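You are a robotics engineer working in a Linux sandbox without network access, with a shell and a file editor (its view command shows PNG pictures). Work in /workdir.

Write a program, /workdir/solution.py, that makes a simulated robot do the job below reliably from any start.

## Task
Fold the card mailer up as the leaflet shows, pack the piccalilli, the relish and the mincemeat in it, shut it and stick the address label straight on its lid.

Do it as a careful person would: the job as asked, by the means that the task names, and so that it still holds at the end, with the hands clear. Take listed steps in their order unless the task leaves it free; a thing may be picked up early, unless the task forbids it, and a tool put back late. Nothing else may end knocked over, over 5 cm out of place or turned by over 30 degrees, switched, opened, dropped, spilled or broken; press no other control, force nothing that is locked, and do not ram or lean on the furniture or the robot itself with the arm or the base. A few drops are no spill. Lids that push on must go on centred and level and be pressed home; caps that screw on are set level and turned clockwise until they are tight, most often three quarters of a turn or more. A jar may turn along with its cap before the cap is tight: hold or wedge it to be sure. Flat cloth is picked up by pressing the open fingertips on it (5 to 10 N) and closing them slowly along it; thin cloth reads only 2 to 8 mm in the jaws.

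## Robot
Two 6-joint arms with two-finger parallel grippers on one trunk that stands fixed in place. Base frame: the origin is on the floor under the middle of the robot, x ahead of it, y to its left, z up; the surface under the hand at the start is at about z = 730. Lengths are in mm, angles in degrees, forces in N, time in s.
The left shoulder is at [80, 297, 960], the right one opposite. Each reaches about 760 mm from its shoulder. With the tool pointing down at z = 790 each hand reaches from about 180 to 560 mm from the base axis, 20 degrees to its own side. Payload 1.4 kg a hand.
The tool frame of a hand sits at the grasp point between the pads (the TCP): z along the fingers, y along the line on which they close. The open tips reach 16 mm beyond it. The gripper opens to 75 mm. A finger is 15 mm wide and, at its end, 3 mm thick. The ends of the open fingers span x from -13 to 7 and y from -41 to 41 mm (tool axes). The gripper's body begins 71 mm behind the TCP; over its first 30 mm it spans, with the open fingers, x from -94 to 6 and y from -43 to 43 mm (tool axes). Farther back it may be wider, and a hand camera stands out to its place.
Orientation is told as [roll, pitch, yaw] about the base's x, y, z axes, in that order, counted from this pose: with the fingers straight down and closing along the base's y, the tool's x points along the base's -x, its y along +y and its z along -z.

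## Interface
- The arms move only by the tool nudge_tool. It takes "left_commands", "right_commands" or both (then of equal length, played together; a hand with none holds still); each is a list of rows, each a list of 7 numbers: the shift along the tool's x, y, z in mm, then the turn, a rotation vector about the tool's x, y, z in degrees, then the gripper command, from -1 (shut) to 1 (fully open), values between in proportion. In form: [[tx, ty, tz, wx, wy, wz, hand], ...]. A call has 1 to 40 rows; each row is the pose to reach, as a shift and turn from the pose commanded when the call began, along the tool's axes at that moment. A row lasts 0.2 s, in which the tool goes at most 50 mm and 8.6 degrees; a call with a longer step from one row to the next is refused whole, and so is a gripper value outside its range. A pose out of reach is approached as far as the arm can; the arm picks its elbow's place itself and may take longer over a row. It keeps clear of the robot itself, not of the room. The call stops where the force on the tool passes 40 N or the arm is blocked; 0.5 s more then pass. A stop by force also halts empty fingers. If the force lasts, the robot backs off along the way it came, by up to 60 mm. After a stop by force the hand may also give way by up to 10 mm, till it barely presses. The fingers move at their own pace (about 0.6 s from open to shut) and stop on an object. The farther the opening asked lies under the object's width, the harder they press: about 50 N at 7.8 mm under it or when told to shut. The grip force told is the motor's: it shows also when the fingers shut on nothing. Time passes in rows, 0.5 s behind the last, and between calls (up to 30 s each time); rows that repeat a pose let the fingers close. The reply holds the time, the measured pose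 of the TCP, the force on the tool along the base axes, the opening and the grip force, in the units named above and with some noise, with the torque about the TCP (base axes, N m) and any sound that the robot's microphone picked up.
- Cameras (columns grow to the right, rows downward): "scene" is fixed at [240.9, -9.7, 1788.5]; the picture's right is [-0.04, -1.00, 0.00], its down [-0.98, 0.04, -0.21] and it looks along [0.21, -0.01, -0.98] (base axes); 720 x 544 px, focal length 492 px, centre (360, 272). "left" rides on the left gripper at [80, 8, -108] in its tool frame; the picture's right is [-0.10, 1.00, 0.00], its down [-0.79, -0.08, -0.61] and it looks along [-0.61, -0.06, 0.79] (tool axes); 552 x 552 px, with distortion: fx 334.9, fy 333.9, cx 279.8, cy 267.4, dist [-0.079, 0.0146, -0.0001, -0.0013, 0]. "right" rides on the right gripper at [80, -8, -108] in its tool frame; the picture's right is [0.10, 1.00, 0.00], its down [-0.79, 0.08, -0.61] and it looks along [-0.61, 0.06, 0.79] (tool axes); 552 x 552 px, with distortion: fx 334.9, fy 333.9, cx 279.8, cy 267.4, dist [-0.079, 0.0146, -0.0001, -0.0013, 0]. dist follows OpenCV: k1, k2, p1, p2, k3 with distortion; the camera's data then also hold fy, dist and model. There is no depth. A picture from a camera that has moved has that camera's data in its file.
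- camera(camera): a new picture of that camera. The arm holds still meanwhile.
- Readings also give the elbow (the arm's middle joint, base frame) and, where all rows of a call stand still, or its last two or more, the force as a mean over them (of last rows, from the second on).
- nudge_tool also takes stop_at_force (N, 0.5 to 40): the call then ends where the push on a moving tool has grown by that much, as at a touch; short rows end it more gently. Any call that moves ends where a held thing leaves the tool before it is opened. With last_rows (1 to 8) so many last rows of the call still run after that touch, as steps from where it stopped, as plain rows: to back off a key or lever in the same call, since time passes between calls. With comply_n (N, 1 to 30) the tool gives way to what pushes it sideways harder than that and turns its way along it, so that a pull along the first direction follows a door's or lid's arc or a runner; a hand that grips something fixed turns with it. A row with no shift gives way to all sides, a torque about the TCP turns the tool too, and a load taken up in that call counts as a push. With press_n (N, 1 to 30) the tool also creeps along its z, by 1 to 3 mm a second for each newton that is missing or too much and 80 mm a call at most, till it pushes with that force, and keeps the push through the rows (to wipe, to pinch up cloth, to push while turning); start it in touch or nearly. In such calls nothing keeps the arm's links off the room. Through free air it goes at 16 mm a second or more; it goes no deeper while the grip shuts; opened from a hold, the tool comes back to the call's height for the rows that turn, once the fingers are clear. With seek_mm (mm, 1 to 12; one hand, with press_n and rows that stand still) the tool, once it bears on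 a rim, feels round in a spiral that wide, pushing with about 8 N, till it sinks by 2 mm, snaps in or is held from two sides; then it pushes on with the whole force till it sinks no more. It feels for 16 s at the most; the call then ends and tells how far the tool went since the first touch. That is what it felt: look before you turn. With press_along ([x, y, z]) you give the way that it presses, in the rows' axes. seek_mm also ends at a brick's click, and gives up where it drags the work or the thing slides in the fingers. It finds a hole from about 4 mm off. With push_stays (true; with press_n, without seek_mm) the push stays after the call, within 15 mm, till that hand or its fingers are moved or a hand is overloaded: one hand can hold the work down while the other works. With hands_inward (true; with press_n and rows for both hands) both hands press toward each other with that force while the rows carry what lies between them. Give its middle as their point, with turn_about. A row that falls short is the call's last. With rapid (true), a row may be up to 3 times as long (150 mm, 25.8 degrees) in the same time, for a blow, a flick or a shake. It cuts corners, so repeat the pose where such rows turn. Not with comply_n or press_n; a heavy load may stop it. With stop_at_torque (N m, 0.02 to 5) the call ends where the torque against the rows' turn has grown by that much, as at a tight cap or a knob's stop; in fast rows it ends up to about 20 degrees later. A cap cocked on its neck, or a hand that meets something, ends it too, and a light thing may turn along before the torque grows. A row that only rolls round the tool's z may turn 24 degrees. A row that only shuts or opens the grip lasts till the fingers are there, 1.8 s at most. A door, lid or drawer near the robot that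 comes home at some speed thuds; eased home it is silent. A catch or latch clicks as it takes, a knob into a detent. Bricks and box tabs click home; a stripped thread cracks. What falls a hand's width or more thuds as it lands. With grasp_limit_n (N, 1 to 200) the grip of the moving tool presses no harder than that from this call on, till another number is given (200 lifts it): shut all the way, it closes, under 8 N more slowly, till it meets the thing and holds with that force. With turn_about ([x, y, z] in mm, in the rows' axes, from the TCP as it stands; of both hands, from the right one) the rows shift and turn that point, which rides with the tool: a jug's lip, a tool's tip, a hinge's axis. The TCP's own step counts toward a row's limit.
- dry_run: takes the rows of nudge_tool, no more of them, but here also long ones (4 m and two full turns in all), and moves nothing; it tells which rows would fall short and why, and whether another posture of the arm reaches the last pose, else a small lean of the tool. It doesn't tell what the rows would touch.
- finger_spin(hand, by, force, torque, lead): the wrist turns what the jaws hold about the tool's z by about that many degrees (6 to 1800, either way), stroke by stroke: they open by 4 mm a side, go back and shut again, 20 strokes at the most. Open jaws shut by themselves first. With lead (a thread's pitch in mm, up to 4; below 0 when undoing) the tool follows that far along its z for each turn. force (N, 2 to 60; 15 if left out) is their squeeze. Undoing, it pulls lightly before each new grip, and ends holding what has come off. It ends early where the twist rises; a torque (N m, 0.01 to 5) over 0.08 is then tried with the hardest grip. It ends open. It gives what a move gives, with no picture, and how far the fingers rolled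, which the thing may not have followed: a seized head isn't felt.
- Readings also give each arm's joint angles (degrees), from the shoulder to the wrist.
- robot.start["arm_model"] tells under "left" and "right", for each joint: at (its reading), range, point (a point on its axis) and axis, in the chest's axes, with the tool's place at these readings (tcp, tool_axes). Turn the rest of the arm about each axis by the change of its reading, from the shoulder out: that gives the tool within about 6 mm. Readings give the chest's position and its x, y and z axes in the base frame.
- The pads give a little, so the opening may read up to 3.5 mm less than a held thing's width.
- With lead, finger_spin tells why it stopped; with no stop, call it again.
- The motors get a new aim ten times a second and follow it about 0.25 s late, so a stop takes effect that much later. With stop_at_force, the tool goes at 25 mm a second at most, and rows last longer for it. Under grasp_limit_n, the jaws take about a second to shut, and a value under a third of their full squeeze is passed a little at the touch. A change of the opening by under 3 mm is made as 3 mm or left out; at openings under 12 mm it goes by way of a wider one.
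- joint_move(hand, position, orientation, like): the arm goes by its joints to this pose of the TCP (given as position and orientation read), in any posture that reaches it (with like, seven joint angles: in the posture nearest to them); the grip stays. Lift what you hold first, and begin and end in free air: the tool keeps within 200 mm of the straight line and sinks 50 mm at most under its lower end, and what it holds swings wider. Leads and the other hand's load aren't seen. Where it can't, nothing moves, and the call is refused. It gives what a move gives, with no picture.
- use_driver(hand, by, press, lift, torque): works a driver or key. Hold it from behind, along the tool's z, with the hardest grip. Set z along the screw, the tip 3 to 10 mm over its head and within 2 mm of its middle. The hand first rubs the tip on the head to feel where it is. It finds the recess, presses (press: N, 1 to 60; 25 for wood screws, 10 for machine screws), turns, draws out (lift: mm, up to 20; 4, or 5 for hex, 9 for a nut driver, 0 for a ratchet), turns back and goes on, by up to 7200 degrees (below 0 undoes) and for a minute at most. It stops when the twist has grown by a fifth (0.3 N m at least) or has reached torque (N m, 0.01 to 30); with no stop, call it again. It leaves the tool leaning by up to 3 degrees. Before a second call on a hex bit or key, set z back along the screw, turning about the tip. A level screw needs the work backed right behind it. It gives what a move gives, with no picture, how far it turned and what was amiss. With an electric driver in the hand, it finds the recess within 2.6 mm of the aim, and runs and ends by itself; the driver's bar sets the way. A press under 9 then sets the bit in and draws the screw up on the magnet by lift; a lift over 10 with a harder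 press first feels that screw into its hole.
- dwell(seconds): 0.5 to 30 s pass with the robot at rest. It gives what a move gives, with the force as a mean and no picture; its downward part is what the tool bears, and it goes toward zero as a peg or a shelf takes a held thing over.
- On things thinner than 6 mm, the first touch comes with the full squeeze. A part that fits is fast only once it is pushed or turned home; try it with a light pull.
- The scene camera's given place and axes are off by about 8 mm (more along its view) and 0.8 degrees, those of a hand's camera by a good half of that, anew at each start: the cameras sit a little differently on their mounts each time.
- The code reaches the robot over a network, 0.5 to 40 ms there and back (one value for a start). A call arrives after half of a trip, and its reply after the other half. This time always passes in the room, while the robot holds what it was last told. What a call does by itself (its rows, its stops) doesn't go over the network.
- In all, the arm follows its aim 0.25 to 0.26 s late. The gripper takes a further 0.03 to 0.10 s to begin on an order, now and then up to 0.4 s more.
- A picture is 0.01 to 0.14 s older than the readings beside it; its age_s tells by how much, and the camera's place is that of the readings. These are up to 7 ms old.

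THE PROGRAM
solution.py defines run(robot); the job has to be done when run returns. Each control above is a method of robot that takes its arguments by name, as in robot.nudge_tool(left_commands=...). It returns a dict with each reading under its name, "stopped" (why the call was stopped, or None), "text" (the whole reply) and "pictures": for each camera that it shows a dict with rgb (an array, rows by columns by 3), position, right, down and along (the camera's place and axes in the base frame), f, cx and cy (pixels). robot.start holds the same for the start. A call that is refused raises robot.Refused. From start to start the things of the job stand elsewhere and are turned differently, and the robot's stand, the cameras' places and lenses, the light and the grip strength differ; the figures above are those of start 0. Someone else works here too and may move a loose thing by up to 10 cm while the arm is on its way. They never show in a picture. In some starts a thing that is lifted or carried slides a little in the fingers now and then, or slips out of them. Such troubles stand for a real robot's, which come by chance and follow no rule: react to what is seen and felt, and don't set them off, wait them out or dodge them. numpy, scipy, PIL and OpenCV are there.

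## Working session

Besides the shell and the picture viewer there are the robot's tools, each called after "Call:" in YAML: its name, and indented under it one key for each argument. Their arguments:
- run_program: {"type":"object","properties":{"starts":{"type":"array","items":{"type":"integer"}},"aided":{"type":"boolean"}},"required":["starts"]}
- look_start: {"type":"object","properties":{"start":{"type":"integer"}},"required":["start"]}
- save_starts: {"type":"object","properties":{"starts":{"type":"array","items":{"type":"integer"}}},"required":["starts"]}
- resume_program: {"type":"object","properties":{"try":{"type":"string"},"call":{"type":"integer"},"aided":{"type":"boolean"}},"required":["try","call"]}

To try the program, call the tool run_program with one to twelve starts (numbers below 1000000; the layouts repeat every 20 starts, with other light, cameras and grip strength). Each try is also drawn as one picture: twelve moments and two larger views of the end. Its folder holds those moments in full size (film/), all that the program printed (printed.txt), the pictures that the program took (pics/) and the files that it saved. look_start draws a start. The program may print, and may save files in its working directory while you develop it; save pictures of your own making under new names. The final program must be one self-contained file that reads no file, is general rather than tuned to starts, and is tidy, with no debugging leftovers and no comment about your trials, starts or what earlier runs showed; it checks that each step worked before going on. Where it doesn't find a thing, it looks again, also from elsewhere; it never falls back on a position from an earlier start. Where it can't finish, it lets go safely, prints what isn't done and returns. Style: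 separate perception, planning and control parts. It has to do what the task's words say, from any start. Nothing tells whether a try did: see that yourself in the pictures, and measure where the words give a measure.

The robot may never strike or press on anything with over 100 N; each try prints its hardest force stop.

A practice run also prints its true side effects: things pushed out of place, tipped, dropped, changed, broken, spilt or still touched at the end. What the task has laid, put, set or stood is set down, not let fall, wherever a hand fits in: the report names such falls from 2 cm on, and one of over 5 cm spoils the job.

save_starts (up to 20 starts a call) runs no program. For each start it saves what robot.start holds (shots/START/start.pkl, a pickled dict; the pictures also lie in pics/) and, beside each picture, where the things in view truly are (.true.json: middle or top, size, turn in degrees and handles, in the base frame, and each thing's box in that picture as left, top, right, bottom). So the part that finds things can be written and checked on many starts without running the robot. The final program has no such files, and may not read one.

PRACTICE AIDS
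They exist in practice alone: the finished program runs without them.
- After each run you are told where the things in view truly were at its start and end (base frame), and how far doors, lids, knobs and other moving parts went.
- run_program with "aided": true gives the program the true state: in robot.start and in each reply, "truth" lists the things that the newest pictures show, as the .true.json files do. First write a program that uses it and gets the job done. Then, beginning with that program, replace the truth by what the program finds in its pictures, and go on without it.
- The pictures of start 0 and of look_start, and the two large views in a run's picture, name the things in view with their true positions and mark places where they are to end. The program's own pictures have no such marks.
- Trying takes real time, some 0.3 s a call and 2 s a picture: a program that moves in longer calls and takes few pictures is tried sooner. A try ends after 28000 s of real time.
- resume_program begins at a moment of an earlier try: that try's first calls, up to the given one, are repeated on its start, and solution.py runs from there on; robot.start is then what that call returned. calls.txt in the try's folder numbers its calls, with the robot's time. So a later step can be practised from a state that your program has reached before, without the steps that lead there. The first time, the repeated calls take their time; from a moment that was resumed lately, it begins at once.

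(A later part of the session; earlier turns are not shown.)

```bash
cd /workdir && cat src/d_plan.py
```

```text
# ======================================================================
# Planning
# ======================================================================

BOARD_Z = 739.0
CARD_Z = BOARD_Z + 3.0


class Block:
    """A box-shaped obstacle."""

    def __init__(self, frame, xs, ys, zs):
        low, high = np.sort(np.array([xs, ys, zs], float), 1).T
        self.frame, self.half = frame @ pose(None, (low + high) / 2), (high - low) / 2

    def distance(self, points):
        d = np.abs((points - self.frame[:3, 3]) @ self.frame[:3, :3]) - self.half
        return np.sqrt(np.sum(np.maximum(d, 0) ** 2, -1)) + np.minimum(d.max(-1), 0)

    def edges(self, spacing):
        axes = [np.linspace(-h, h, int(2 * h / spacing) + 2) for h in self.half]
        grid = np.stack(np.meshgrid(*axes), -1).reshape(-1, 3)
        return apply(self.frame, grid[(np.abs(grid) == self.half).sum(1) >= 2])


PLATFORM = Block(np.eye(4), (-200, 162), (-425, 425), (796, 856))
WRIST = vec(-44, 0, -150)
FINGER_SECTIONS = np.array([(16, -8, 7, 3.2), (4, -11, 7, 4), (-8, -16, 7, 6.5), (-20, -22, 7, 10), (-32, -32, 6, 14),
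                            (-44, -48, 5, 19), (-56, -72, 4, 25), (-70, -86, 2, 28)], float)


BODY = np.array([[(-94, -43, -101), (6, 43, -71)], [(-74, -30, -196), (-14, 30, -101)],
                 [(64, -22, -126), (94, 22, -96)], [(0, -9, -122), (70, 9, -108)]], np.float32)


def hand_blocks(tool, width):
    blocks = [Block(tool, (-94, 6), (-43, 43), (-101, -71)), Block(tool, (-74, -14), (-30, 30), (-196, -101)),
              Block(tool, (64, 94), (-22, 22), (-126, -96)), Block(tool, (0, 70), (-9, 9), (-122, -108))]
    for side in (-1, 1):
        for (z0, *_), (z1, x0, x1, thick) in zip(FINGER_SECTIONS[[0, 2, 4]], FINGER_SECTIONS[[1, 3, 6]]):
            blocks.append(Block(tool, (x0, x1), (side * width / 2, side * (width / 2 + thick)), (z0, z1 - 12)))
    return blocks


def finger_points(width):
    return np.array([(x, side * (width / 2 + y), z) for z, x0, x1, thick in FINGER_SECTIONS
                     for x in (x0, x1) for y in (0, thick) for side in (-1, 1)])


BODY_POINTS = np.vstack([block.edges(24) for block in hand_blocks(np.eye(4), 0)[:4]])


@lru_cache(None)
def hand_points(width):
    return np.vstack([finger_points(width), BODY_POINTS])


def platform_gap(tool, width=75.0):
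    """How far the hand stays from the platform that carries the arms."""
    return PLATFORM.distance(apply(tool, hand_points(width))).min()


def box_distance(points, low, high):
    total = 0
    for p, a, b in zip(points, low, high):
        total = total + np.square(np.maximum(np.maximum(a - p, p - b), 0))
    return np.sqrt(total)


def room_wanted(z):
    """The clearance that a part of the hand should keep: none at the fingertips."""
    return np.clip(0.14 * (6 - z), 0, 12)


def hand_gaps(tools, width, cloud):
    """For each tool pose, by how much the fingers, and the hand's body, clear these points."""
    turns, places = tools[:, :3, :3].astype(np.float32), tools[:, :3, 3].astype(np.float32)
    near = cloud[np.linalg.norm(cloud - places.mean(0), axis=1) < 235 + np.ptp(places, axis=0).max()]
    if not len(near):
        return np.full((2, len(tools)), 99.0)
    x, y, z = np.moveaxis((near.astype(np.float32) - places[:, None]) @ turns, -1, 0)
    y = np.abs(y)
    depth, low_x, _, thick = FINGER_SECTIONS[::-1].T
    outside = np.stack([np.maximum(np.interp(z, depth, low_x) - x, x - 7) * 0.9,
                        np.maximum(width / 2 - y, y - width / 2 - np.interp(z, depth, thick)),
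                        np.maximum(z - 16, -71 - z)])
    gap = np.linalg.norm(np.maximum(outside, 0), axis=0) + np.minimum(outside.max(0), 0)
    return (gap - room_wanted(z)).min(1), np.min([box_distance((x, y, z), *ends).min(1) for ends in BODY], 0)


def ball_gaps(balls, points, radii=0.0):
    """For each set of an arm's balls, by how much it clears these points or balls."""
    squares = (np.sum(balls ** 2, -1)[..., None] + np.sum(points ** 2, -1)[..., None, :]
               - 2 * balls @ np.swapaxes(points, -1, -2))
    apart = np.sqrt(np.abs(squares))
    return (apart - Kinematics.RADII[:, None] - radii).min((1, 2))


def spread(tools, width):
    return hand_points(width) @ tools[:, :3, :3].transpose(0, 2, 1) + tools[:, None, :3, 3]


def arms_margin(arm, tools, width, other):
    """For each tool pose, by how much the arm clears the other arm."""
    balls, points, found = arm.kin.forearm(tools), spread(tools, width), []
    for theirs, hand in zip(other.arm.kin.forearm(other.tools), spread(other.tools, other.width)):
        tips, body = hand_gaps(tools, width, hand)
        found += [tips - 6, body - 15, ball_gaps(balls, hand) - 21, ball_gaps(theirs[None], points) - 21,
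                  ball_gaps(balls, theirs, Kinematics.RADII) - 22]
    return np.min(found, 0)


class Room:
    """What a hand has to keep clear of: the mailer in one or more shapes, and points on other things."""

    def __init__(self, mailers, things, without=()):
        cloud = np.vstack([mailer.cloud(without) for mailer in mailers] + [things])
        self.cloud = cloud[np.unique(np.round(cloud / 6), axis=0, return_index=True)[1]]
        self.sheets = list({(name, frame.round(1).tobytes()): (PANELS[name], inverse(frame))
                            for mailer in mailers for name, frame in mailer.frames.items() if name not in without}.values())

    def pierced(self, tools, width):
        """For each tool pose, whether a finger's shank goes through the card."""
        lines = np.array([[(x0, side * (width / 2 + 2), 6), (x1, side * (width / 2 + 6), -70)]
                          for side in (-1, 1) for x0, x1 in ((4, 2), (-7, -50))])
        found = np.zeros((len(tools), len(lines)), bool)
        for panel, back in self.sheets:
            local = back @ tools
            a, b = np.einsum("nij,lkj->knli", local[:, :3, :3], lines) + local[:, None, :3, 3] + Z * THICK / 2
            through = a[..., 2] * b[..., 2] < 0
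            a, b = a[through], b[through]
            found[through] |= panel.covers(a + (b - a) * a[:, 2:] / (a - b)[:, 2:])
        return found.any(1)


def margins(arm, tools, width, room, other=None):
    """For each tool pose, by how much the fingers, and the rest of the arm, clear all things."""
    depths, points, balls = hand_points(width)[:, 2], spread(tools, width), arm.kin.forearm(tools)
    above = points[..., 2] - BOARD_Z - room_wanted(depths)
    fingers, body = hand_gaps(tools, width, room.cloud)
    fingers = np.minimum(fingers, above[:, depths > -60].min(1)) - 8 * room.pierced(tools, width)
    rest = [body - 12, above[:, depths <= -60].min(1), PLATFORM.distance(points).min(1) - 8,
            (PLATFORM.distance(balls) - Kinematics.RADII).min(1) - 14, ball_gaps(balls, room.cloud[::5]) - 16]
    if other is not None:
        rest.append(arms_margin(arm, tools, width, other))
    return np.array([fingers, np.min(rest, 0)])


def nearness(margin):
    return np.where(margin < -8, np.inf, 0.1 * np.maximum(10 - margin, 0) ** 2)


def strain(arm, tools, width, room, push=0 * Z, care=0.0):
    """What speaks against each tool pose: nearness to things and to the joints' limits."""
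    slack = arm.kin.slack(arm.cal.solve(tools))
    cost = np.where(slack < 4, np.inf, 0.05 * np.maximum(20 - slack, 0) ** 2)
    able = np.flatnonzero(np.isfinite(cost))
    for part in np.array_split(able, len(able) // 100 + 1) if len(able) else ():
        fingers, rest = margins(arm, tools[part], width, room)
        rest = np.minimum(rest, PLATFORM.distance(spread(arm.straining(tools[part], push)[1], width)).min(1) - 12)
        cost[part] += 1.5 * np.maximum(care - fingers, 0) ** 2 + nearness(rest)
    return cost


def shifted(tool, by):
    return pose(None, by) @ tool


def drawn_back(tool, by):
    return tool @ pose(None, -by * Z)


def postures(spins, leans, headings):
    """All these ways of holding the hand."""
    return np.array([tool_axes(spin, lean, toward) for spin in spins for lean in leans
                     for toward in (headings if lean else headings[:1])])


def lean_of(turns):
    return np.degrees(np.arccos(np.clip(-turns[..., 2, 2], -1, 1)))


def fingertip(width, finger, depth=0.0):
    """The middle of one finger (1 or -1), or of both together (0), so far back from its end, in the tool's frame."""
    return vec(0, finger * (width / 2 + 1.6), 16 - depth)


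Stance = namedtuple("Stance", "arm tools width")
Touch = namedtuple("Touch", "point into mailer push width finger depth liking", defaults=(0 * Z, 0.0, 0, 0.0, None))


def tip_first(finger, into, beyond=0 * Z, most=0.0):
    """A liking for postures in which a finger meets a face with its end: its shank leans away from the face, or out
    beyond its edge."""
    def cost(turns):
        dx, dy, dz = (into @ turns).T
        back = np.maximum(finger * dy, 0) if finger else np.abs(dy)
        bulge = 0.39 * np.maximum(-dx, 0) + 0.23 * back - dz + 0.3 * np.minimum(turns[:, :, 2] @ beyond, 0)
        return np.where(bulge <= most, 50 * np.maximum(bulge + 0.15 - most, 0) ** 2, np.inf)
    return cost


def touching(turns, touch):
    """The tool poses, with these axes, in which the finger bears on a point, pushing along a direction."""
    into = np.asarray(touch.into, float)
    reach = np.abs(into @ turns) @ vec(7.5, 1.6 if touch.finger else 3.2 + touch.width / 2, 0)
    tools = np.tile(np.eye(4), (len(turns), 1, 1))
    tools[:, :3, :3] = turns
    tools[:, :3, 3] = touch.point - reach[:, None] * into - turns @ fingertip(touch.width, touch.finger, touch.depth)
    return tools


class Stroke:
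    """The ways in which a hand can go through a row of touches, turning by so much at most from one to the next."""

    def __init__(self, arm, touches, turns, things, upright=0.002, turning=35):
        self.arm, self.touches, self.turning = arm, touches, turning
        self.options = []
        for touch in touches:
            cost = upright * lean_of(turns) ** 2 + (touch.liking(turns) if touch.liking else 0)
            tools, cost = touching(turns, touch)[np.isfinite(cost)], cost[np.isfinite(cost)]
            room = Room([touch.mailer], things)
            cost = cost + strain(arm, tools, touch.width, room, touch.push)
            if touch is touches[0]:
                cost = cost + 0.3 * strain(arm, drawn_back(tools, 40), touch.width, room)
            best = np.argsort(cost)[:min(160, np.isfinite(cost).sum())]
            if not len(best):
                raise Trouble(f"the {arm.hand} hand has no room at {np.round(touch.point)}")
            self.options.append((tools[best], cost[best]))

    def best(self, other=None):
        """The best tool pose for each touch, beside the other arm, and their cost."""
        total, came_from, before = None, [], None
        for touch, (tools, cost) in zip(self.touches, self.options):
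            if other is not None:
                cost = cost + nearness(np.minimum(*(arms_margin(self.arm, poses, touch.width, other)
                                                    for poses in self.arm.straining(tools, touch.push))))
            if before is not None:
                trace = np.einsum("aij,bij->ab", before[:, :3, :3], tools[:, :3, :3])
                between = np.degrees(np.arccos(np.clip((trace - 1) / 2, -1, 1)))
                ways = total[:, None] + np.where(between <= self.turning, 0.004 * between ** 2, np.inf)
                came_from.append(ways.argmin(0))
                cost = cost + ways.min(0)
            total, before = cost, tools
        chosen = [int(total.argmin())]
        for step in came_from[::-1]:
            chosen.append(step[chosen[-1]])
        return [tools[i] for (tools, _), i in zip(self.options, chosen[::-1])], total.min() / math.sqrt(len(chosen))


Holds = namedtuple("Holds", "tools prices force width")


def pressing(mailer, name, xs, ys, force):
    """Ways of holding a panel down with the fingertips, at a price that grows away from the mailer's middle."""
    spots = [(x, y) for x in xs for y in ys]
    tools = np.concatenate([touching(HOLDING, Touch(mailer.point(name, x, y, 0), -Z, None)) for x, y in spots])
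    prices = np.repeat([0.003 * (x * x + (abs(y) - min(np.abs(ys))) ** 2) for x, y in spots], len(HOLDING))
    return Holds(tools, prices + 0.012 * lean_of(tools[:, :3, :3]) ** 2, force, 0.0)


def by_walls(mailer, side, walls, force):
    """Ways of gripping upright walls from above: the front wall toward a side, or that side's wall."""
    s = SIDES[side]
    spots = {"front": [(X, -51.5, s * y) for y in (24, 36, 48, 60)], "side": [(Y, x, s * 87.3) for x in (-28, -16, -4)]}
    tools = np.concatenate([touching(gripping(mailer.direction("base", normal), -Z, range(-48, 49, 8)),
                                     Touch(mailer.point("base", x, y, 19), 0 * Z, None))
                            for wall in walls for normal, x, y in spots[wall]])
    return Holds(tools, 0.004 * lean_of(tools[:, :3, :3]) ** 2, force, 16.0 if "side" in walls else 8.0)


def holding_poses(arm, holds, room, count=14):
    """Good and unlike poses among the holds, with their costs."""
    tools = holds.tools
    cost = holds.prices + strain(arm, shifted(tools, 3 * Z), holds.width, room, -holds.force * Z)
    wrists, found = tools[:, :3, :3] @ WRIST + tools[:, :3, 3], []
    while len(found) < count and cost.min() < 150:
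        best = (cost - 0.03 * len(found) * arm.side * wrists[:, 1]).argmin()
        found.append((tools[best], cost[best]))
        cost[(np.linalg.norm(wrists - wrists[best], axis=1) < 30) & (tools[:, :3, 0] @ tools[best, :3, 0] > 0.6)] = np.inf
    return found


def plan_route(arm, goal, width, room, other, load=0.0):
    """Poses that lead through free air to the goal: the shortest way through a web of poses around its two ends."""
    start, pace = arm.wanted, vec(2, 2, 1.5, 1, 1, 0.7)
    ends = np.array([start, goal])

    def gaps(path):
        fingers, rest = margins(arm, path, width, room, other)
        if load:
            places = path[:, :3, 3]
            nearest = np.minimum(np.linalg.norm(places[:, None] - room.cloud, axis=2).min(1), places[:, 2] - BOARD_Z + 8)
            fingers = np.minimum(fingers, nearest - load)
        return np.array([fingers, rest])

    at_ends = gaps(ends)
    rng = np.random.default_rng(0)
    web = [start, goal, park_pose(arm)]
    web += [shifted(end @ pose(None, -back * Z), up * Z) for end in ends for back in (0, 25, 60) for up in (1, 30, 80)]
    for _ in range(260):
        aside = vec(rng.uniform(-110, 40), arm.side * rng.uniform(-30, 170), rng.uniform(0, 220)) * rng.uniform(0.1, 1)
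        between = blend(start, goal, np.clip(rng.uniform(-0.6, 1.6), 0, 1))
        web.append(shifted(between @ twist(np.r_[0, 0, -rng.uniform(0, 50), rng.normal(0, 8, 3)]), aside))
    angles = arm.cal.solve(np.array(web))
    angles = np.vstack([angles[:2], angles[2:][arm.kin.slack(angles[2:]) > 3]])

    def sampled(a, b, step):
        return arm.cal.tool(np.linspace(a, b, int(np.abs((b - a) * pace).max() / step) + 2)[1:])

    def clear(path, wanted):
        far = np.linalg.norm(path[:, None, :3, 3] - ends[:, :3, 3], axis=2)
        least = np.minimum((at_ends[:, None] - 2 + 0.01 * wanted[0] * far).min(2), wanted[:, None])
        return np.all(gaps(path) >= least, 0)

    for wanted in (vec(14, 6), vec(6, 0), vec(2, -5)):
        nodes = angles[clear(arm.cal.tool(angles), wanted)]
        lengths = np.linalg.norm((nodes[:, None] - nodes) * pace, axis=2) + 3
        checked = np.zeros(lengths.shape, bool)
        for tried in range(260):
            totals, before = dijkstra(lengths ** (1 + tried / 150), indices=1, return_predecessors=True)
            if not np.isfinite(totals[0]):
                break
            path, i = [], 0
            while i != 1:
                j = before[i]
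                if not (checked[i, j] or all(clear(sampled(nodes[i], nodes[j], step), wanted).all() for step in (14, 2))):
                    lengths[i, j] = lengths[j, i] = 0
                    break
                checked[i, j] = True
                path, i = path + list(sampled(nodes[i], nodes[j], 5)), j
            else:
                return path
    raise Trouble(f"the {arm.hand} hand finds no free way to {np.round(goal[:3, 3])}")


def bearing(arm, point):
    return math.degrees(math.atan2(point[1] - arm.kin.base[1], point[0] - arm.kin.base[0]))


def park_pose(arm):
    return pose(tool_axes(arm.side * 45, 10, arm.side * 45), (270, arm.side * 510, 950))


def survey_poses(arm, blank):
    """Varied poses from which the hand's camera sees the blank."""
    rng = np.random.default_rng(0)
    poses = []
    for _ in range(4000):
        aim = apply(blank, np.r_[rng.uniform(-10, 70), rng.uniform(-50, 50), 0])
        way = bearing(arm, aim)
        axes = tool_axes(way + rng.uniform(-105, 105), rng.uniform(0, 50), way + rng.uniform(-110, 110))
        sight = axes @ unit((-0.38, 0, 0.92))
        tool = pose(axes, aim - sight * rng.uniform(190, 300) - axes @ vec(80, 0, -108))
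        if (sight[2] < -0.65 and arm.kin.slack(arm.cal.solve(tool)) > 5 and platform_gap(tool) > 25
                and apply(tool, hand_points(75))[:, 2].min() > BOARD_Z + 65):
            poses.append(tool)
    angles = np.array([arm.cal.solve(t) for t in poses]) / (15, 20, 25, 30, 25, 50)
    chosen = [int(np.linalg.norm(angles - np.median(angles, 0), axis=1).argmin())]
    while len(chosen) < min(14, len(poses)):
        chosen.append(int(np.linalg.norm(angles[:, None] - angles[chosen], axis=2).min(1).argmax()))
    order = [chosen.pop(0)]
    while chosen:
        order.append(chosen.pop(int(np.linalg.norm(angles[chosen] - angles[order[-1]], axis=1).argmin())))
    return [poses[i] for i in order]


ANY_WAY = postures(range(-180, 180, 20), (0, 12, 22, 32, 45, 58), range(0, 360, 20))
HOLDING = postures(range(-180, 180, 30), (0, 10, 20, 30, 40), range(0, 360, 30))


def springs_back_to(angle):
    """Where a crease comes to rest after it was folded so far."""
    return max(0.6 * (angle - 10), 0.0)


CREASE_MOMENT = {"front wall": 260.0, "back wall": 260.0, "lid": 230.0, "tuck flap": 210.0, "ear": 25.0, "wing": 125.0,
                 "outer wall": 150.0, "wall top": 140.0}


def face_touch(mailer, name, flat, force=0.0, gap=0.0, **finger):
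    """A touch on a panel's outer face, or so far short of it."""
    point, into = mailer.on_face(name, *flat)
    return Touch(point - gap * into, into, mailer, force * into, **finger)


def gripping(normal, along, leans, tilts=(0,)):
    """Ways of holding the hand that close along a face's normal: leant within the face, and tilted out of it."""
    return np.array([turn(np.cross(normal, along), tilt) @ np.c_[np.cross(y, z), y, z]
                     for z in (turn(normal, lean) @ along for lean in leans) for y in (normal, -normal) for tilt in tilts])


def pad_toward(finger, direction, within):
    """A liking for postures in which this finger's pad faces a direction."""
    def cost(turns):
        off = np.degrees(np.arccos(np.clip(-finger * turns[:, :, 1] @ direction, -1, 1)))
        return np.where(off <= within, 0.002 * off ** 2, np.inf)
    return cost


def front_wall_stroke(mailer, y, finger, top):
    """An open finger's pad takes the raised edge of the front wall and carries it over."""
    rest, ahead = mailer.angles["front wall"], mailer.direction("base", X)
    hand = dict(width=70.0, finger=finger, liking=pad_toward(finger, ahead, 30))
    touches = []
    for angle in [rest, rest, *np.linspace(rest, 75, 6)[1:], *np.linspace(75, top, 6)[1:]]:
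        bent = mailer.bent({"front wall": angle})
        moment = CREASE_MOMENT["front wall"] * min((angle - rest) / 18, 1)
        if angle > 85:
            touches.append(face_touch(bent, "front wall", (-88, y), moment / 52.5, **hand))
            continue
        edge, normal = bent.on_face("front wall", -104, y)
        push = normal * moment / 52.5
        lacking = max(np.interp(angle, (rest, 30, 60), (3.5, 8, 3)) - push @ ahead, 0)
        push = push + bent.direction("front wall", X) * lacking / np.cos(np.radians(angle))
        depth = min(edge[2] - BOARD_Z - 1.5, np.interp(angle, (40, 75), (9, 15)))
        touches.append(Touch(edge, ahead, bent, push, depth=depth, **hand))
    return [touches[0]._replace(point=touches[0].point - 13 * ahead, push=-2.5 * Z)] + touches[1:]


def tipped(mailer, angle):
    """The mailer tipped up about the foot of its front wall."""
    return mailer.moved(mailer.place @ about(vec(-51.5, 0, -THICK), -Y, angle))


def lid_touch(mailer, finger, depth, force=2.0, short=(0, 0)):
    """An open finger's pad under the right edge of the lid, where the tuck flap begins."""
    point, normal = mailer.on_face("tuck flap", 214, -74.7 - short[0])
    facing, across = pad_toward(finger, normal, 50), mailer.direction("base", Y)
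    return Touch(point - short[1] * normal, normal, mailer, force * normal, 60.0, finger, depth,
                 lambda turns: np.where(turns[:, :, 2] @ across > 0.58, facing(turns), np.inf))


def back_wall_stroke(mailer, finger, angles):
    return [lid_touch(mailer.bent({"back wall": angle, "lid": min(angle / 2.5, 9)}), finger, min(10 + angle / 3, 28))
            for angle in angles]


def lid_push(mailer, spot, top):
    """The shut fingers push the raised lid from behind, near its crease, and so fold the back wall."""
    rest, touches = mailer.angles["back wall"], []
    for angle in [rest, *np.linspace(rest, top, int((top - rest) / 14) + 2)[1:]]:
        bent = mailer.bent({"back wall": angle})
        liking = tip_first(0, bent.direction("lid", Z), most=0.3)
        force = 3 * (angle - rest) / (spot[0] - 51.5)
        touches.append(face_touch(bent, "lid", spot, force, 0 if touches else 12, liking=liking))
    return touches


def lid_back(mailer, angle):
    """The shut fingers lean the upright lid back, out of the hands' way."""
    touches = []
    for now in np.linspace(8, angle, 6):
        bent = mailer.bent({"lid": now})
        into = bent.direction("lid", -Z)
        touches.append(Touch(bent.point("lid", 182, -45, 0), into, mailer.bent({"lid": min(now, 0)}), (now < 0) * 1.8 * into,
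                             liking=tip_first(0, into)))
    return touches


def bearing_low(touch, name, foot, most):
    """The touch with a liking for postures that bear far from the panel's crease and near the crease at its parent's
    foot, so that the parent does not give way instead."""
    panel, depths = PANELS[name], np.arange(16, -36, -3)
    _, low_x, _, thick = (np.interp(-depths, -FINGER_SECTIONS[:, 0], column) for column in FINGER_SECTIONS.T)
    edges = np.vstack([np.c_[x + 0 * depths, touch.finger * (touch.width / 2 + y * thick), depths]
                       for x in (low_x, 7) for y in (0, 1)])

    def cost(turns):
        tools = inverse(touch.mailer.frames[name]) @ touching(turns, touch)
        points = edges @ tools[:, :3, :3].transpose(0, 2, 1) + tools[:, None, :3, 3]
        depth = np.where(panel.covers(points.reshape(-1, 3)).reshape(len(turns), -1), points[..., 2] + THICK, -99)
        levers = (np.abs(points[..., 0]) - foot) / np.maximum((points - panel.hinge) @ panel.outward - 4, 1)
        ratio = np.average(levers, 1, np.exp(depth - depth.max(1, keepdims=True)))
        return np.where((ratio < most) & (depth.max(1) < 9), 12 * (ratio / most) ** 4 + 0.1 * depth.max(1) ** 2, np.inf)
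    return touch._replace(liking=cost)


def ear_stroke(mailer, side, end, top):
    """An open finger goes behind an ear and swings it in."""
    name, s, e = f"{side} {end} ear", SIDES[side], 1 if end == "back" else -1
    rest, touches = mailer.angles[name], []
    for angle in np.linspace(rest, top, int((top - rest) / 26) + 2):
        bent = mailer.bent({name: angle, end + " wall": np.interp(angle, (50, 150), (78, 62))})
        spot = (e * np.interp(angle, (0, 90), (69, 66)), s * 117)
        touch = face_touch(bent, name, spot, CREASE_MOMENT["ear"] / 30 * (angle - rest) / 110, width=44.0, finger=-s * e)
        touches.append(bearing_low(touch, name, 51.5, 1.15))
    first = touches[0]
    overhang = (first.mailer.point(name, e * 98, s * 112, 0) - mailer.point(name, e * 98, s * 112, 0)) @ first.into
    back = unit(first.into * (1, 1, 0)) * (9 + max(overhang, 0))
    return [first._replace(point=first.point - back, mailer=mailer)] + touches


def rolled(mailer, side, outer, roll):
    return mailer.bent({side + " outer wall": outer, side + " wall top": roll / 2, side + " inner wall": roll / 2})


def heeled(mailer, side, angle):
    """The mailer with one side raised, resting on the end of the other side's flap or on that side's wall."""
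    s = SIDES[side]
    far = 92 if mailer.angles[other_side(side) + " outer wall"] > 45 else 202
    return mailer.moved(mailer.place @ about(vec(0, -s * far, -THICK), s * X, angle))


def side_touches(mailer, side, x, steps):
    """Touches of the outer finger at a side flap. A step gives the fingertip's place (out, up), the hand's lean and
    opening, its inward force, and the angles that the flap then has."""
    s = SIDES[side]
    inward = mailer.direction("base", -s * Y)

    def leaning(angle):
        def cost(turns):
            off = np.degrees(np.arcsin(-s * turns[:, 2, 1])) - angle
            return np.where((s * turns[:, :, 1] @ inward < 0) & (np.abs(off) < 3), 0.1 * off ** 2, np.inf)
        return cost

    return [Touch(mailer.point("base", x, s * out, up), 0 * Z, rolled(mailer, side, outer, roll),
                  force * unit(inward * max(90 - roll, 0) - 40 * Z), width,
                  s, 0.0, leaning(lean)) for out, up, lean, width, force, outer, roll in steps]


ROLL_SIDE = ((184, 6, 52, 0, 0, 30, 0), (128, 10, 52, 0, 0, 40, 30), (136, 17, 52, 28, 0, 60, 30),
             (142, 30, 52, 54, 0, 78, 20), (138, 38, 52, 72, 0, 88, 20), (118, 33, 52, 72, 1.5, 90, 40),
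             (103, 23, 52, 71, 2, 90, 62), (96, 14, 40, 62, 2, 90, 92), (95, 10, 27, 53, 2.5, 90, 116),
             (95, 7, 15, 40, 3, 90, 140), (95, 5, 3, 26, 3, 90, 160), (94, 6, 0, 10.2, 3, 90, 180))


def wall_top_touch(mailer, side):
    """The fingertips, a little apart, press the rolled wall down so that its tab clicks into the floor."""
    across = mailer.direction("base", Y)
    return Touch(mailer.point("base", -14, SIDES[side] * 85.5, 55), -Z, rolled(mailer, side, 90, 180), -12 * Z, 5.0,
                 liking=lambda turns: np.where(np.abs(turns[:, :, 2] @ across) < 0.1, 0.0, np.inf))


JAR_SLOTS = ((-2, -48), (-10, 0), (-2, 48))
JAR_LEANS = np.arange(-30, 76, 5)


def jar_grasps(arm, jar, width, room):
    """For each lean of the hand against the jar, the best grasp of a jar with this pose, and its cost."""
    headings = range(0, 360, 10)
    tools = np.array([jar @ pose(turn(Z, h) @ tool_axes(0, lean), (0, 0, 27)) for lean in JAR_LEANS for h in headings])
    cost = strain(arm, tools, width, room, care=6) + 0.3 * strain(arm, shifted(tools, 35 * Z), width, room)
    cost = (cost + 0.002 * lean_of(tools[:, :3, :3]) ** 2).reshape(len(JAR_LEANS), -1)
    return tools.reshape(*cost.shape, 4, 4)[range(len(cost)), cost.argmin(1)], cost.min(1)


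TWIST_SPOTS = {"left lid wing": [((166, 106), range(-165, -104, 10))], "right lid wing": [((166, -106), range(105, 166, 10))],
               "tuck flap": [((229, y), range(120, 241, 10)) for y in (-35, 0, 35)]}


class Twist:
    """The ways in which a hand can grip a flap and turn it through these shapes of the mailer."""

    def __init__(self, arm, name, shapes, things):
        self.arm, self.touches = arm, [Touch(None, None, shape, width=3.0) for shape in shapes]
        grasps = np.array([pose(np.c_[np.cross(up, heading(way)), up, heading(way)], vec(*spot, -THICK / 2) - 16 * heading(way))
                           for spot, ways in TWIST_SPOTS[name] for way in ways for up in (Z, -Z)])
        self.paths = np.array([shape.frames[name] @ grasps for shape in shapes])
        self.cost = strain(arm, drawn_back(self.paths[0], 45), 30.0, Room(shapes[:1], things))
        for shape, tools in zip(shapes, self.paths):
            self.cost += strain(arm, tools, 3.0, Room([shape], things, (name,)))

    def best(self, other):
        cost = self.cost + sum(nearness(arms_margin(self.arm, tools, 12.0, other)) for tools in self.paths)
        return list(self.paths[:, cost.argmin()]), cost.min()


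def wing_plough(mailer, side):
    """With one finger behind the lid, the other pushes the half-raised wing in until it lies between them."""
    s, normal = SIDES[side], mailer.direction("lid", Z)
    inward = mailer.direction("lid", -s * Y)
    steps = ((118, 0, 58), (92, 2, 66), (76, 3, 102), (58, 2, 136), (40, 1, 148))
    touches = [Touch(mailer.point("lid", 162, s * y, 7), 0 * Z, mailer.bent({side + " lid wing": angle}), force * inward, 36.0)
               for y, force, angle in steps]
    return touches, gripping(normal, inward, -s * np.arange(0, 41, 5))
```

```bash
cd /workdir && cat src/e_job.py
```

```text
# ======================================================================
# The job
# ======================================================================

WORK_X = 365.0


class Job:
    def __init__(self, robot):
        self.rig = Rig(robot)
        self.left, self.right = self.rig.left, self.rig.right
        self.box = None

    def park(self, *arms):
        self.rig.play({arm: by_joints(arm, arm.wanted, park_pose(arm)) for arm in arms})

    def survey(self):
        rig = self.rig
        self.park(self.left, self.right)
        scene = View(rig.robot.camera(camera="scene")["pictures"]["scene"])
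        blank, _ = find_blank(scene, CARD_Z, (360, -60), 240, np.arange(-10, 10.1, 2))
        for arm in (self.left, self.right):
            views = []
            for tool in survey_poses(arm, blank):
                rig.travel(arm, tool)
                views.append(rig.look(arm))
                arm.cal.add(views[-1], arm.q, arm.lead, blank)
            ends = [finger_tip(views, arm.cal.given_mount, end) for end in Calibration.FINGER_ENDS]
            if all(e is not None for e in ends):
                arm.cal.ends = (views[0], np.array(ends))
            self.park(arm)
        self.box = calibrate([self.left.cal, self.right.cal], blank)
        for arm in (self.left, self.right):
            arm.wanted = arm.pose

    # ------------------------------------------------------------------ moving and holding

    def room(self):
        return Room([self.mailer], self.things())

    def stance(self, arm):
        return Stance(arm, arm.straining(arm.wanted, arm.push), arm.opening)

    def go(self, arm, goal, width, load=0.0):
        """Moves a hand through free air; a load is the radius of what it holds."""
        path = plan_route(arm, goal, width, self.room(), self.stance(self.rig.other(arm)), load)
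        arm.opening, arm.trim = arm.opening if load else width, np.zeros(6)
        self.rig.play({arm: path}, rest=1)

    def stow(self, arm):
        self.go(arm, park_pose(arm), arm.opening)

    def stroke(self, arm, touches, turns=ANY_WAY, **ways):
        return Stroke(arm, touches, turns, self.things(), **ways)

    def plan_hold(self, strokes, holds):
        """The pose of the hand that holds the mailer down, and the poses of the other hand's strokes beside it."""
        holder = self.rig.other(strokes[0].arm)
        holder.tip = fingertip(0, 0)
        room = Room([touch.mailer for stroke in strokes for touch in stroke.touches], self.things())
        best = (np.inf, None, None)
        for hold, cost in holding_poses(holder, holds, room):
            if cost < best[0]:
                stance = Stance(holder, holder.straining(hold, -holds.force * Z), holds.width)
                paths, costs = zip(*(stroke.best(stance) for stroke in strokes))
                best = min(best, (cost + sum(costs), hold, paths), key=lambda plan: plan[0])
        if best[1] is None:
            raise Trouble("there is no room for both hands at the mailer")
        self.note("hold", holder, best[0], [best[1]])
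        for path in best[2]:
            self.note("push", strokes[0].arm, 0, path)
        return best[1:]

    def hold(self, arm, tool, force):
        arm.tip = fingertip(0, 0)
        self.go(arm, shifted(tool, 22 * Z), 0)
        self.rig.drive(arm, [shifted(tool, 4 * Z), tool, tool], [0 * Z, -Z, -force * Z])

    def let_go(self, arm, away=25 * Z):
        arm.trim = np.zeros(6)
        self.rig.drive(arm, [arm.wanted, shifted(arm.wanted, away)], [0 * Z, 0 * Z], rest=0)

    def reach(self, arm, touches, tools, step=12.0):
        """Moves a finger through these touches."""
        arm.tip, arm.opening = fingertip(touches[-1].width, touches[-1].finger, touches[-1].depth), touches[-1].width
        self.rig.drive(arm, tools, [t.push for t in touches], step)

    def sweep(self, arm, touches, tools, step=9.0):
        """Pushes a panel through these touches, as hard as it takes to keep to the way."""
        for touch, tool in zip(touches, tools):
            self.reach(arm, [touch], [tool], step)
            self.report(arm, " s")
            if np.linalg.norm(arm.miss) > 2:
                arm.insist()

    def set_crease(self, arm, seconds):
        """Holds a fold for a while, so that it springs back less."""
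        self.rig.drive(arm, [arm.wanted], [arm.push])
        self.rig.note(self.rig.robot.dwell(seconds=seconds))
        self.report(arm, "set")

    def back_off(self, arm, tools, step=18.0):
        arm.trim = np.zeros(6)
        self.rig.drive(arm, tools, np.zeros((len(tools), 3)), step, rest=0)

    # ------------------------------------------------------------------ folding the tray

    def raise_front_edge(self):
        """Pinches the flat front wall between its edge and the floor, and rolls the hand to lift the edge."""
        rig, arm, place = self.rig, self.right, self.mailer.place

        def tool(roll, x, z):
            axes = turn(Y, roll) @ tool_axes(90)
            return place @ pose(axes, vec(x, -35, z) - axes @ arm.tip)

        arm.tip = fingertip(75, -1)
        self.go(arm, tool(-2.5, -33, 25), 75)
        rig.move(arm, tool(-2.5, -33, 7), step=8)
        rig.settle(arm)
        rig.drive(arm, [tool(-2.5, -33, 0), tool(-3, -33, 0)], [0 * Z, -14 * Z], step=3)
        arm.tip = fingertip(67, -1)
        rig.move(arm, tool(-3, -35, 0), width=67, push=-26 * Z)
        arm.tip = fingertip(65, -1)
        rig.move(arm, tool(-3, -37, 0), width=52, push=-26 * Z, grasp_limit_n=17, rest=5)
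        arm.tip = fingertip(arm.width, -1)
        rig.drive(arm, [tool(26, -37, 0)], [-26 * Z], swing=2)
        rig.move(arm, tool(26, -35, 0), width=75, push=-14 * Z, grasp_limit_n=200)
        self.let_go(arm)

    def fold_front_wall(self):
        arm, holder, mailer = self.right, self.left, self.mailer
        touches = front_wall_stroke(mailer, -42, 1, 141)
        turns = gripping(mailer.direction("base", X), -Z, range(-32, 33, 8), (-5, -9))
        hold, (tools,) = self.plan_hold([self.stroke(arm, touches, turns, upright=0.008, turning=10)],
                                        pressing(mailer, "base", (12, 20), (25, 40, 55), 28))
        self.make_room(arm, tools[:1])
        self.go(arm, shifted(tools[0], 25 * Z), 70)
        self.hold(holder, hold, 28)
        self.reach(arm, touches[:1], tools[:1], 8)
        self.reach(arm, touches[1:2], tools[1:2], 6)
        self.reach(arm, touches[2:6], tools[2:6], 6)
        self.sweep(arm, touches[6:], tools[6:], 6)
        self.set_crease(arm, 10)
        self.back_off(arm, tools[-2:5:-1] + [shifted(tools[6], 40 * Z)])
        self.let_go(holder)

    def raise_lid(self):
        """One hand presses the raised front edge down, which tips the lid up; the other goes under the lid."""
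        rig, arm, holder, mailer = self.rig, self.right, self.left, self.mailer
        low, high = (tipped(mailer, angle).bent({"front wall": angle}) for angle in (5, mailer.angles["front wall"]))
        touches = [lid_touch(low, -1, 10, 0, (28, 3)), lid_touch(low, -1, 12, 0, (0, 3))]
        touches += back_wall_stroke(mailer, -1, (15, 30, 48, 66, 88))
        hold, (tools,) = self.plan_hold([self.stroke(arm, touches, turning=30)],
                                        pressing(mailer, "base", (-15, 5, 25), (0, 25, 50), 24))
        press, _ = holding_poses(holder, pressing(high, "front wall", (-90,), (30,), 8), Room([high], self.things()), 1)[0]
        self.go(arm, shifted(tools[0], 12 * Z), 60)
        self.hold(holder, press, 8)
        self.reach(arm, touches[:2], tools[:2], 8)
        self.let_go(holder)
        self.mailer = tipped(mailer, 5)
        self.hold(holder, hold, 24)
        self.reach(arm, touches[2:], tools[2:])
        self.back_off(arm, tools[-2:2:-1] + [drawn_back(tools[3], 50)])
        self.let_go(holder)
        self.mailer = mailer

    def fold_back_wall(self):
        arm, holder, mailer = self.right, self.left, self.mailer
        lifting = back_wall_stroke(mailer, -1, np.linspace(mailer.angles["back wall"] - 14, 125, 7))
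        pushing = lid_push(mailer.bent({"back wall": 64}), (120, -62), 147)
        hold, (first, second) = self.plan_hold([self.stroke(arm, touches, turning=30) for touches in (lifting, pushing)],
                                               pressing(mailer, "left outer wall", (-20, 0), (160, 180), 28))
        self.go(arm, drawn_back(first[0], 50), 60)
        self.hold(holder, hold, 28)
        self.reach(arm, lifting[:4], first[:4])
        self.sweep(arm, lifting[4:], first[4:], 12)
        self.set_crease(arm, 4)
        self.back_off(arm, first[-2:1:-1] + [drawn_back(first[2], 55)])
        self.report(arm, "off")
        self.mailer = pushing[0].mailer
        self.go(arm, drawn_back(second[0], 40), 0)
        self.reach(arm, pushing[:1], second[:1])
        self.sweep(arm, pushing[1:-1], second[1:-1])
        arm.trim = np.zeros(6)
        self.reach(arm, [pushing[-1]._replace(push=8 * unit(pushing[-1].into - Z))], second[-1:])
        self.set_crease(arm, 14)
        self.back_off(arm, second[-2::-1] + [drawn_back(second[0], 40)])
        self.let_go(holder)

    def make_room(self, arm, tools):
        """Stows the other arm if it stands in the way."""
        other = self.rig.other(arm)
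        if arms_margin(arm, np.array(tools), 75.0, self.stance(other)).min() < 15:
            self.stow(other)

    def release(self, arm, width, back):
        self.rig.grip(arm, width, rows=1, grasp_limit_n=200)
        self.back_off(arm, [drawn_back(arm.wanted, back)])

    def fold_ears(self, side):
        arm = self.rig.arms[side]
        holder, mailer = self.rig.other(arm), self.mailer
        strokes = [ear_stroke(mailer, side, end, 150) for end in ("front", "back")]
        holds = pressing(mailer, "base", (-20, 0, 20), holder.side * vec(0, 25, 50), 16)
        hold, paths = self.plan_hold([self.stroke(arm, touches) for touches in strokes], holds)
        self.make_room(arm, paths[0][:1])
        self.go(arm, drawn_back(paths[0][0], 50), 44)
        self.hold(holder, hold, 16)
        for end, touches, tools in zip(("front", "back"), strokes, paths):
            self.go(arm, drawn_back(tools[0], 50), 44)
            self.reach(arm, touches[:1], tools[:1])
            self.reach(arm, touches[1:5], tools[1:5], 9)
            self.sweep(arm, touches[5:], tools[5:])
            self.set_crease(arm, 3)
            self.back_off(arm, tools[-2:3:-1] + [drawn_back(tools[4], 50)])
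            self.report(arm, "off")
            self.mailer = self.mailer.bent({f"{side} {end} ear": 85})
        self.let_go(holder)

    def take_wall(self, arm, tool):
        """Grips the front wall, which sets it upright."""
        mailer = self.mailer
        arm.tip = fingertip(0, 0)
        astride = shifted(tool, mailer.direction("base", -X) * 24 * math.cos(math.radians(mailer.angles["front wall"])))
        self.go(arm, drawn_back(astride, 55), 28 if mailer.contents else 56)
        self.rig.drive(arm, [astride], [0 * Z])
        self.rig.move(arm, tool, width=20, step=4)
        self.rig.grip(arm, 0, grasp_limit_n=32)
        self.mailer = mailer.bent({"front wall": 90})
        self.report(arm, "took")

    def carry(self, arm, place, force=0.0):
        """Moves the mailer, which this hand holds, to a place."""
        self.rig.drive(arm, [place @ inverse(self.mailer.place) @ arm.wanted], [-force * Z], step=8, swing=2)
        self.mailer = self.mailer.moved(place)
        self.report(arm, "carry")

    def side_strokes(self, side, mailer):
        arm = self.rig.arms[side]
        turns = gripping(mailer.direction("base", Y), -Z, range(-40, 41, 5), range(-56, 57, 4))
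        return [self.stroke(arm, side_touches(mailer, side, -22, ROLL_SIDE), turns, turning=22),
                self.stroke(arm, [wall_top_touch(mailer, side)])]

    def roll_side_wall(self, side, strokes, paths):
        """While the other hand holds the mailer, takes a side flap up, rolls it over the ears and presses it home."""
        arm = self.rig.arms[side]
        rig, holder, mailer = self.rig, self.rig.other(arm), self.mailer
        (rolling, (top,)), (tools, (press,)) = (stroke.touches for stroke in strokes), paths
        self.carry(holder, heeled(mailer, side, 8.5).place)
        self.go(arm, drawn_back(tools[0], 55), 0)
        self.reach(arm, rolling[:2], tools[:2])
        self.carry(holder, mailer.place, 4)
        self.observe({side + " outer wall": 32})
        shift = self.mailer.place @ inverse(mailer.place)
        for touch, tool in zip(rolling[2:-1], tools[2:-1]):
            self.reach(arm, [touch], [shift @ tool], 8)
            self.report(arm, "roll")
        pinch, clicks, arm.tip = shift @ tools[-1], rig.clicks, fingertip(0, 0)
        for _ in range(4):
            if rig.clicks == clicks:
                rig.move(arm, pinch, width=0, rest=5, grasp_limit_n=200)
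                self.report(arm, "squeeze")
                rig.grip(arm, rolling[-1].width)
                rig.drive(arm, [shifted(pinch, 20 * Z), pinch] * 2, [3 * Z, -4 * Z] * 2, 5, rest=2)
                self.report(arm, "rub")
        astray = apply(inverse(self.mailer.place), arm.at)[1] - arm.side * 87.3
        shift = shifted(shift, self.mailer.direction("base", astray * Y))
        self.release(arm, 30, 65)
        self.report(arm, "released")
        self.mailer = rolled(self.mailer, side, 90, 180)
        self.go(arm, shifted(shift @ press, 12 * Z), top.width)
        rig.settle(arm)
        self.reach(arm, [top._replace(push=-2 * Z), top], [shift @ press] * 2, 6)
        self.report(arm, "pressed")
        self.let_go(arm)

    def fold_first_side(self):
        arm, holder, mailer = self.right, self.left, self.mailer.bent({"front wall": 90})
        righting = lid_push(mailer, (135, -55), 90)
        strokes = [self.stroke(arm, righting)] + self.side_strokes("right", mailer.bent({"back wall": 84}))
        hold, (tools, *paths) = self.plan_hold(strokes, by_walls(mailer, "left", ["front"], 6))
        self.make_room(holder, [hold])
        self.take_wall(holder, hold)
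        self.go(arm, drawn_back(tools[0], 40), 0)
        self.reach(arm, righting[:1], tools[:1])
        self.sweep(arm, righting[1:], tools[1:])
        self.back_off(arm, [tools[0], drawn_back(tools[0], 40)])
        self.mailer = self.mailer.bent({"back wall": 84})
        self.roll_side_wall("right", strokes[1:], paths)
        self.mailer = self.mailer.bent({"back wall": 90, "lid": 0})
        self.lean_lid_back()
        self.put_down(holder)

    def lean_lid_back(self):
        arm, touches = self.right, lid_back(self.mailer, -60)
        tools, cost = self.stroke(arm, touches).best(self.stance(self.left))
        self.note("lean", arm, cost, tools)
        self.go(arm, drawn_back(tools[0], 30), 0)
        self.sweep(arm, touches, tools)
        self.set_crease(arm, 2)
        self.back_off(arm, tools[-2:0:-1])
        self.mailer = self.mailer.bent({"lid": -28})

    def put_down(self, arm):
        self.rig.move(arm, arm.wanted)
        self.release(arm, 28, 55)

    def fold_second_side(self):
        holder, mailer = self.right, self.mailer
        jars = apply(inverse(mailer.place), [jar[:3, 3] for jar in self.jars.values()])
        nearest = min([y for x, y, _ in jars if abs(x + 20) < 130 and y > 0], default=999)
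        there = mailer.moved(flat_pose(WORK_X, mailer.place[1, 3] - np.clip(320 - nearest, 0, 120), 0, CARD_Z))
        strokes = self.side_strokes("left", there)
        hold, paths = self.plan_hold(strokes, by_walls(there, "right", ["side"], 6))
        hold = mailer.place @ inverse(there.place) @ hold
        self.stow(self.left)
        self.take_wall(holder, hold)
        self.carry(holder, there.place)
        self.roll_side_wall("left", strokes, paths)
        self.stow(self.left)
        self.carry(holder, flat_pose(WORK_X, min(self.home[1, 3] + 70, 30), 0, CARD_Z))
        self.put_down(holder)

    # ------------------------------------------------------------------ packing

    def pack(self, name, slot):
        rig, arm = self.rig, self.left
        self.find_jars()
        jar = self.jars.pop(name)
        goal, room = self.mailer.place @ pose(None, (*slot, 0)), self.room()
        (picks, first), (places, second) = jar_grasps(arm, jar, 68, room), jar_grasps(arm, goal, 56, room)
        best = (first + second).argmin()
        self.note("jar", arm, first[best] + second[best], [picks[best], places[best]])
        pick, place = picks[best], places[best]
        arm.tip = 0 * Z
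        self.go(arm, drawn_back(pick, 55), 68)
        rig.settle(arm)
        rig.move(arm, pick, step=12)
        rig.settle(arm, 2)
        rig.grip(arm, 0, grasp_limit_n=30)
        self.report(arm, "gripped")
        rig.move(arm, shifted(pick, 18 * Z), step=8)
        self.go(arm, shifted(place, 68 * Z), 42, 33)
        rig.move(arm, shifted(place, 44 * Z), step=8)
        rig.settle(arm)
        rig.drive(arm, [shifted(place, 6 * Z), place], [0 * Z, -3 * Z], 8, rest=3)
        self.report(arm, "set")
        rig.grip(arm, 50, grasp_limit_n=200)
        self.back_off(arm, [shifted(place, 45 * Z)])
        self.mailer = Mailer(self.mailer.place, self.mailer.angles, (*self.mailer.contents, slot))

    # ------------------------------------------------------------------ shutting

    def bring(self, holder, there, strokes, force):
        """Takes the mailer by a side wall to where these strokes are to be made, and holds it down there."""
        hold, paths = self.plan_hold(strokes, by_walls(there, holder.hand, ["front", "side"], force))
        self.stow(self.rig.other(holder))
        self.take_wall(holder, self.mailer.place @ inverse(there.place) @ hold)
        self.carry(holder, there.place)
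        self.carry(holder, there.place, force)
        self.observe()
        return [[self.mailer.frames["lid"] @ inverse(there.frames["lid"]) @ tool for tool in path] for path in paths]

    def twist(self, arm, tools):
        """Grips a flap, folds it through these poses, and lets it go half way back."""
        rig = self.rig
        arm.tip = fingertip(0, 0)
        self.go(arm, drawn_back(tools[0], 45), 30)
        rig.move(arm, tools[0], step=12)
        rig.settle(arm, 2)
        rig.grip(arm, 0)
        self.report(arm, "gripped")
        rig.drive(arm, tools[1:], np.zeros((len(tools) - 1, 3)), rest=4)
        self.report(arm, "twisted")
        self.back_off(arm, tools[-2:len(tools) // 2 - 1:-1])
        self.release(arm, 30, 45)
        self.report(arm, "off")

    def fold_wing(self, side):
        arm, name = self.rig.arms[side], side + " lid wing"
        holder = self.rig.other(arm)
        x = max(330, self.home[0, 3] - 80)
        there = self.mailer.moved(flat_pose(x, -arm.side * (x - 280), 0, CARD_Z))
        strokes = [Twist(arm, name, [there.bent({name: angle}) for angle in np.linspace(0, 114, 6)], self.things()),
                   self.stroke(arm, *wing_plough(there, side), upright=0, turning=6)]
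        first, second = self.bring(holder, there, strokes, 14)
        self.twist(arm, first)
        self.mailer = self.mailer.bent({name: 58})
        self.go(arm, drawn_back(second[0], 15), 36)
        self.sweep(arm, strokes[1].touches, second)
        self.rig.move(arm, shifted(second[-1], self.mailer.direction("lid", -4 * Z)), width=13, rest=4)
        self.set_crease(arm, 3)
        self.release(arm, 40, 85)
        self.report(arm, "off")
        self.mailer = self.mailer.bent({name: 90})
        self.put_down(holder)
```

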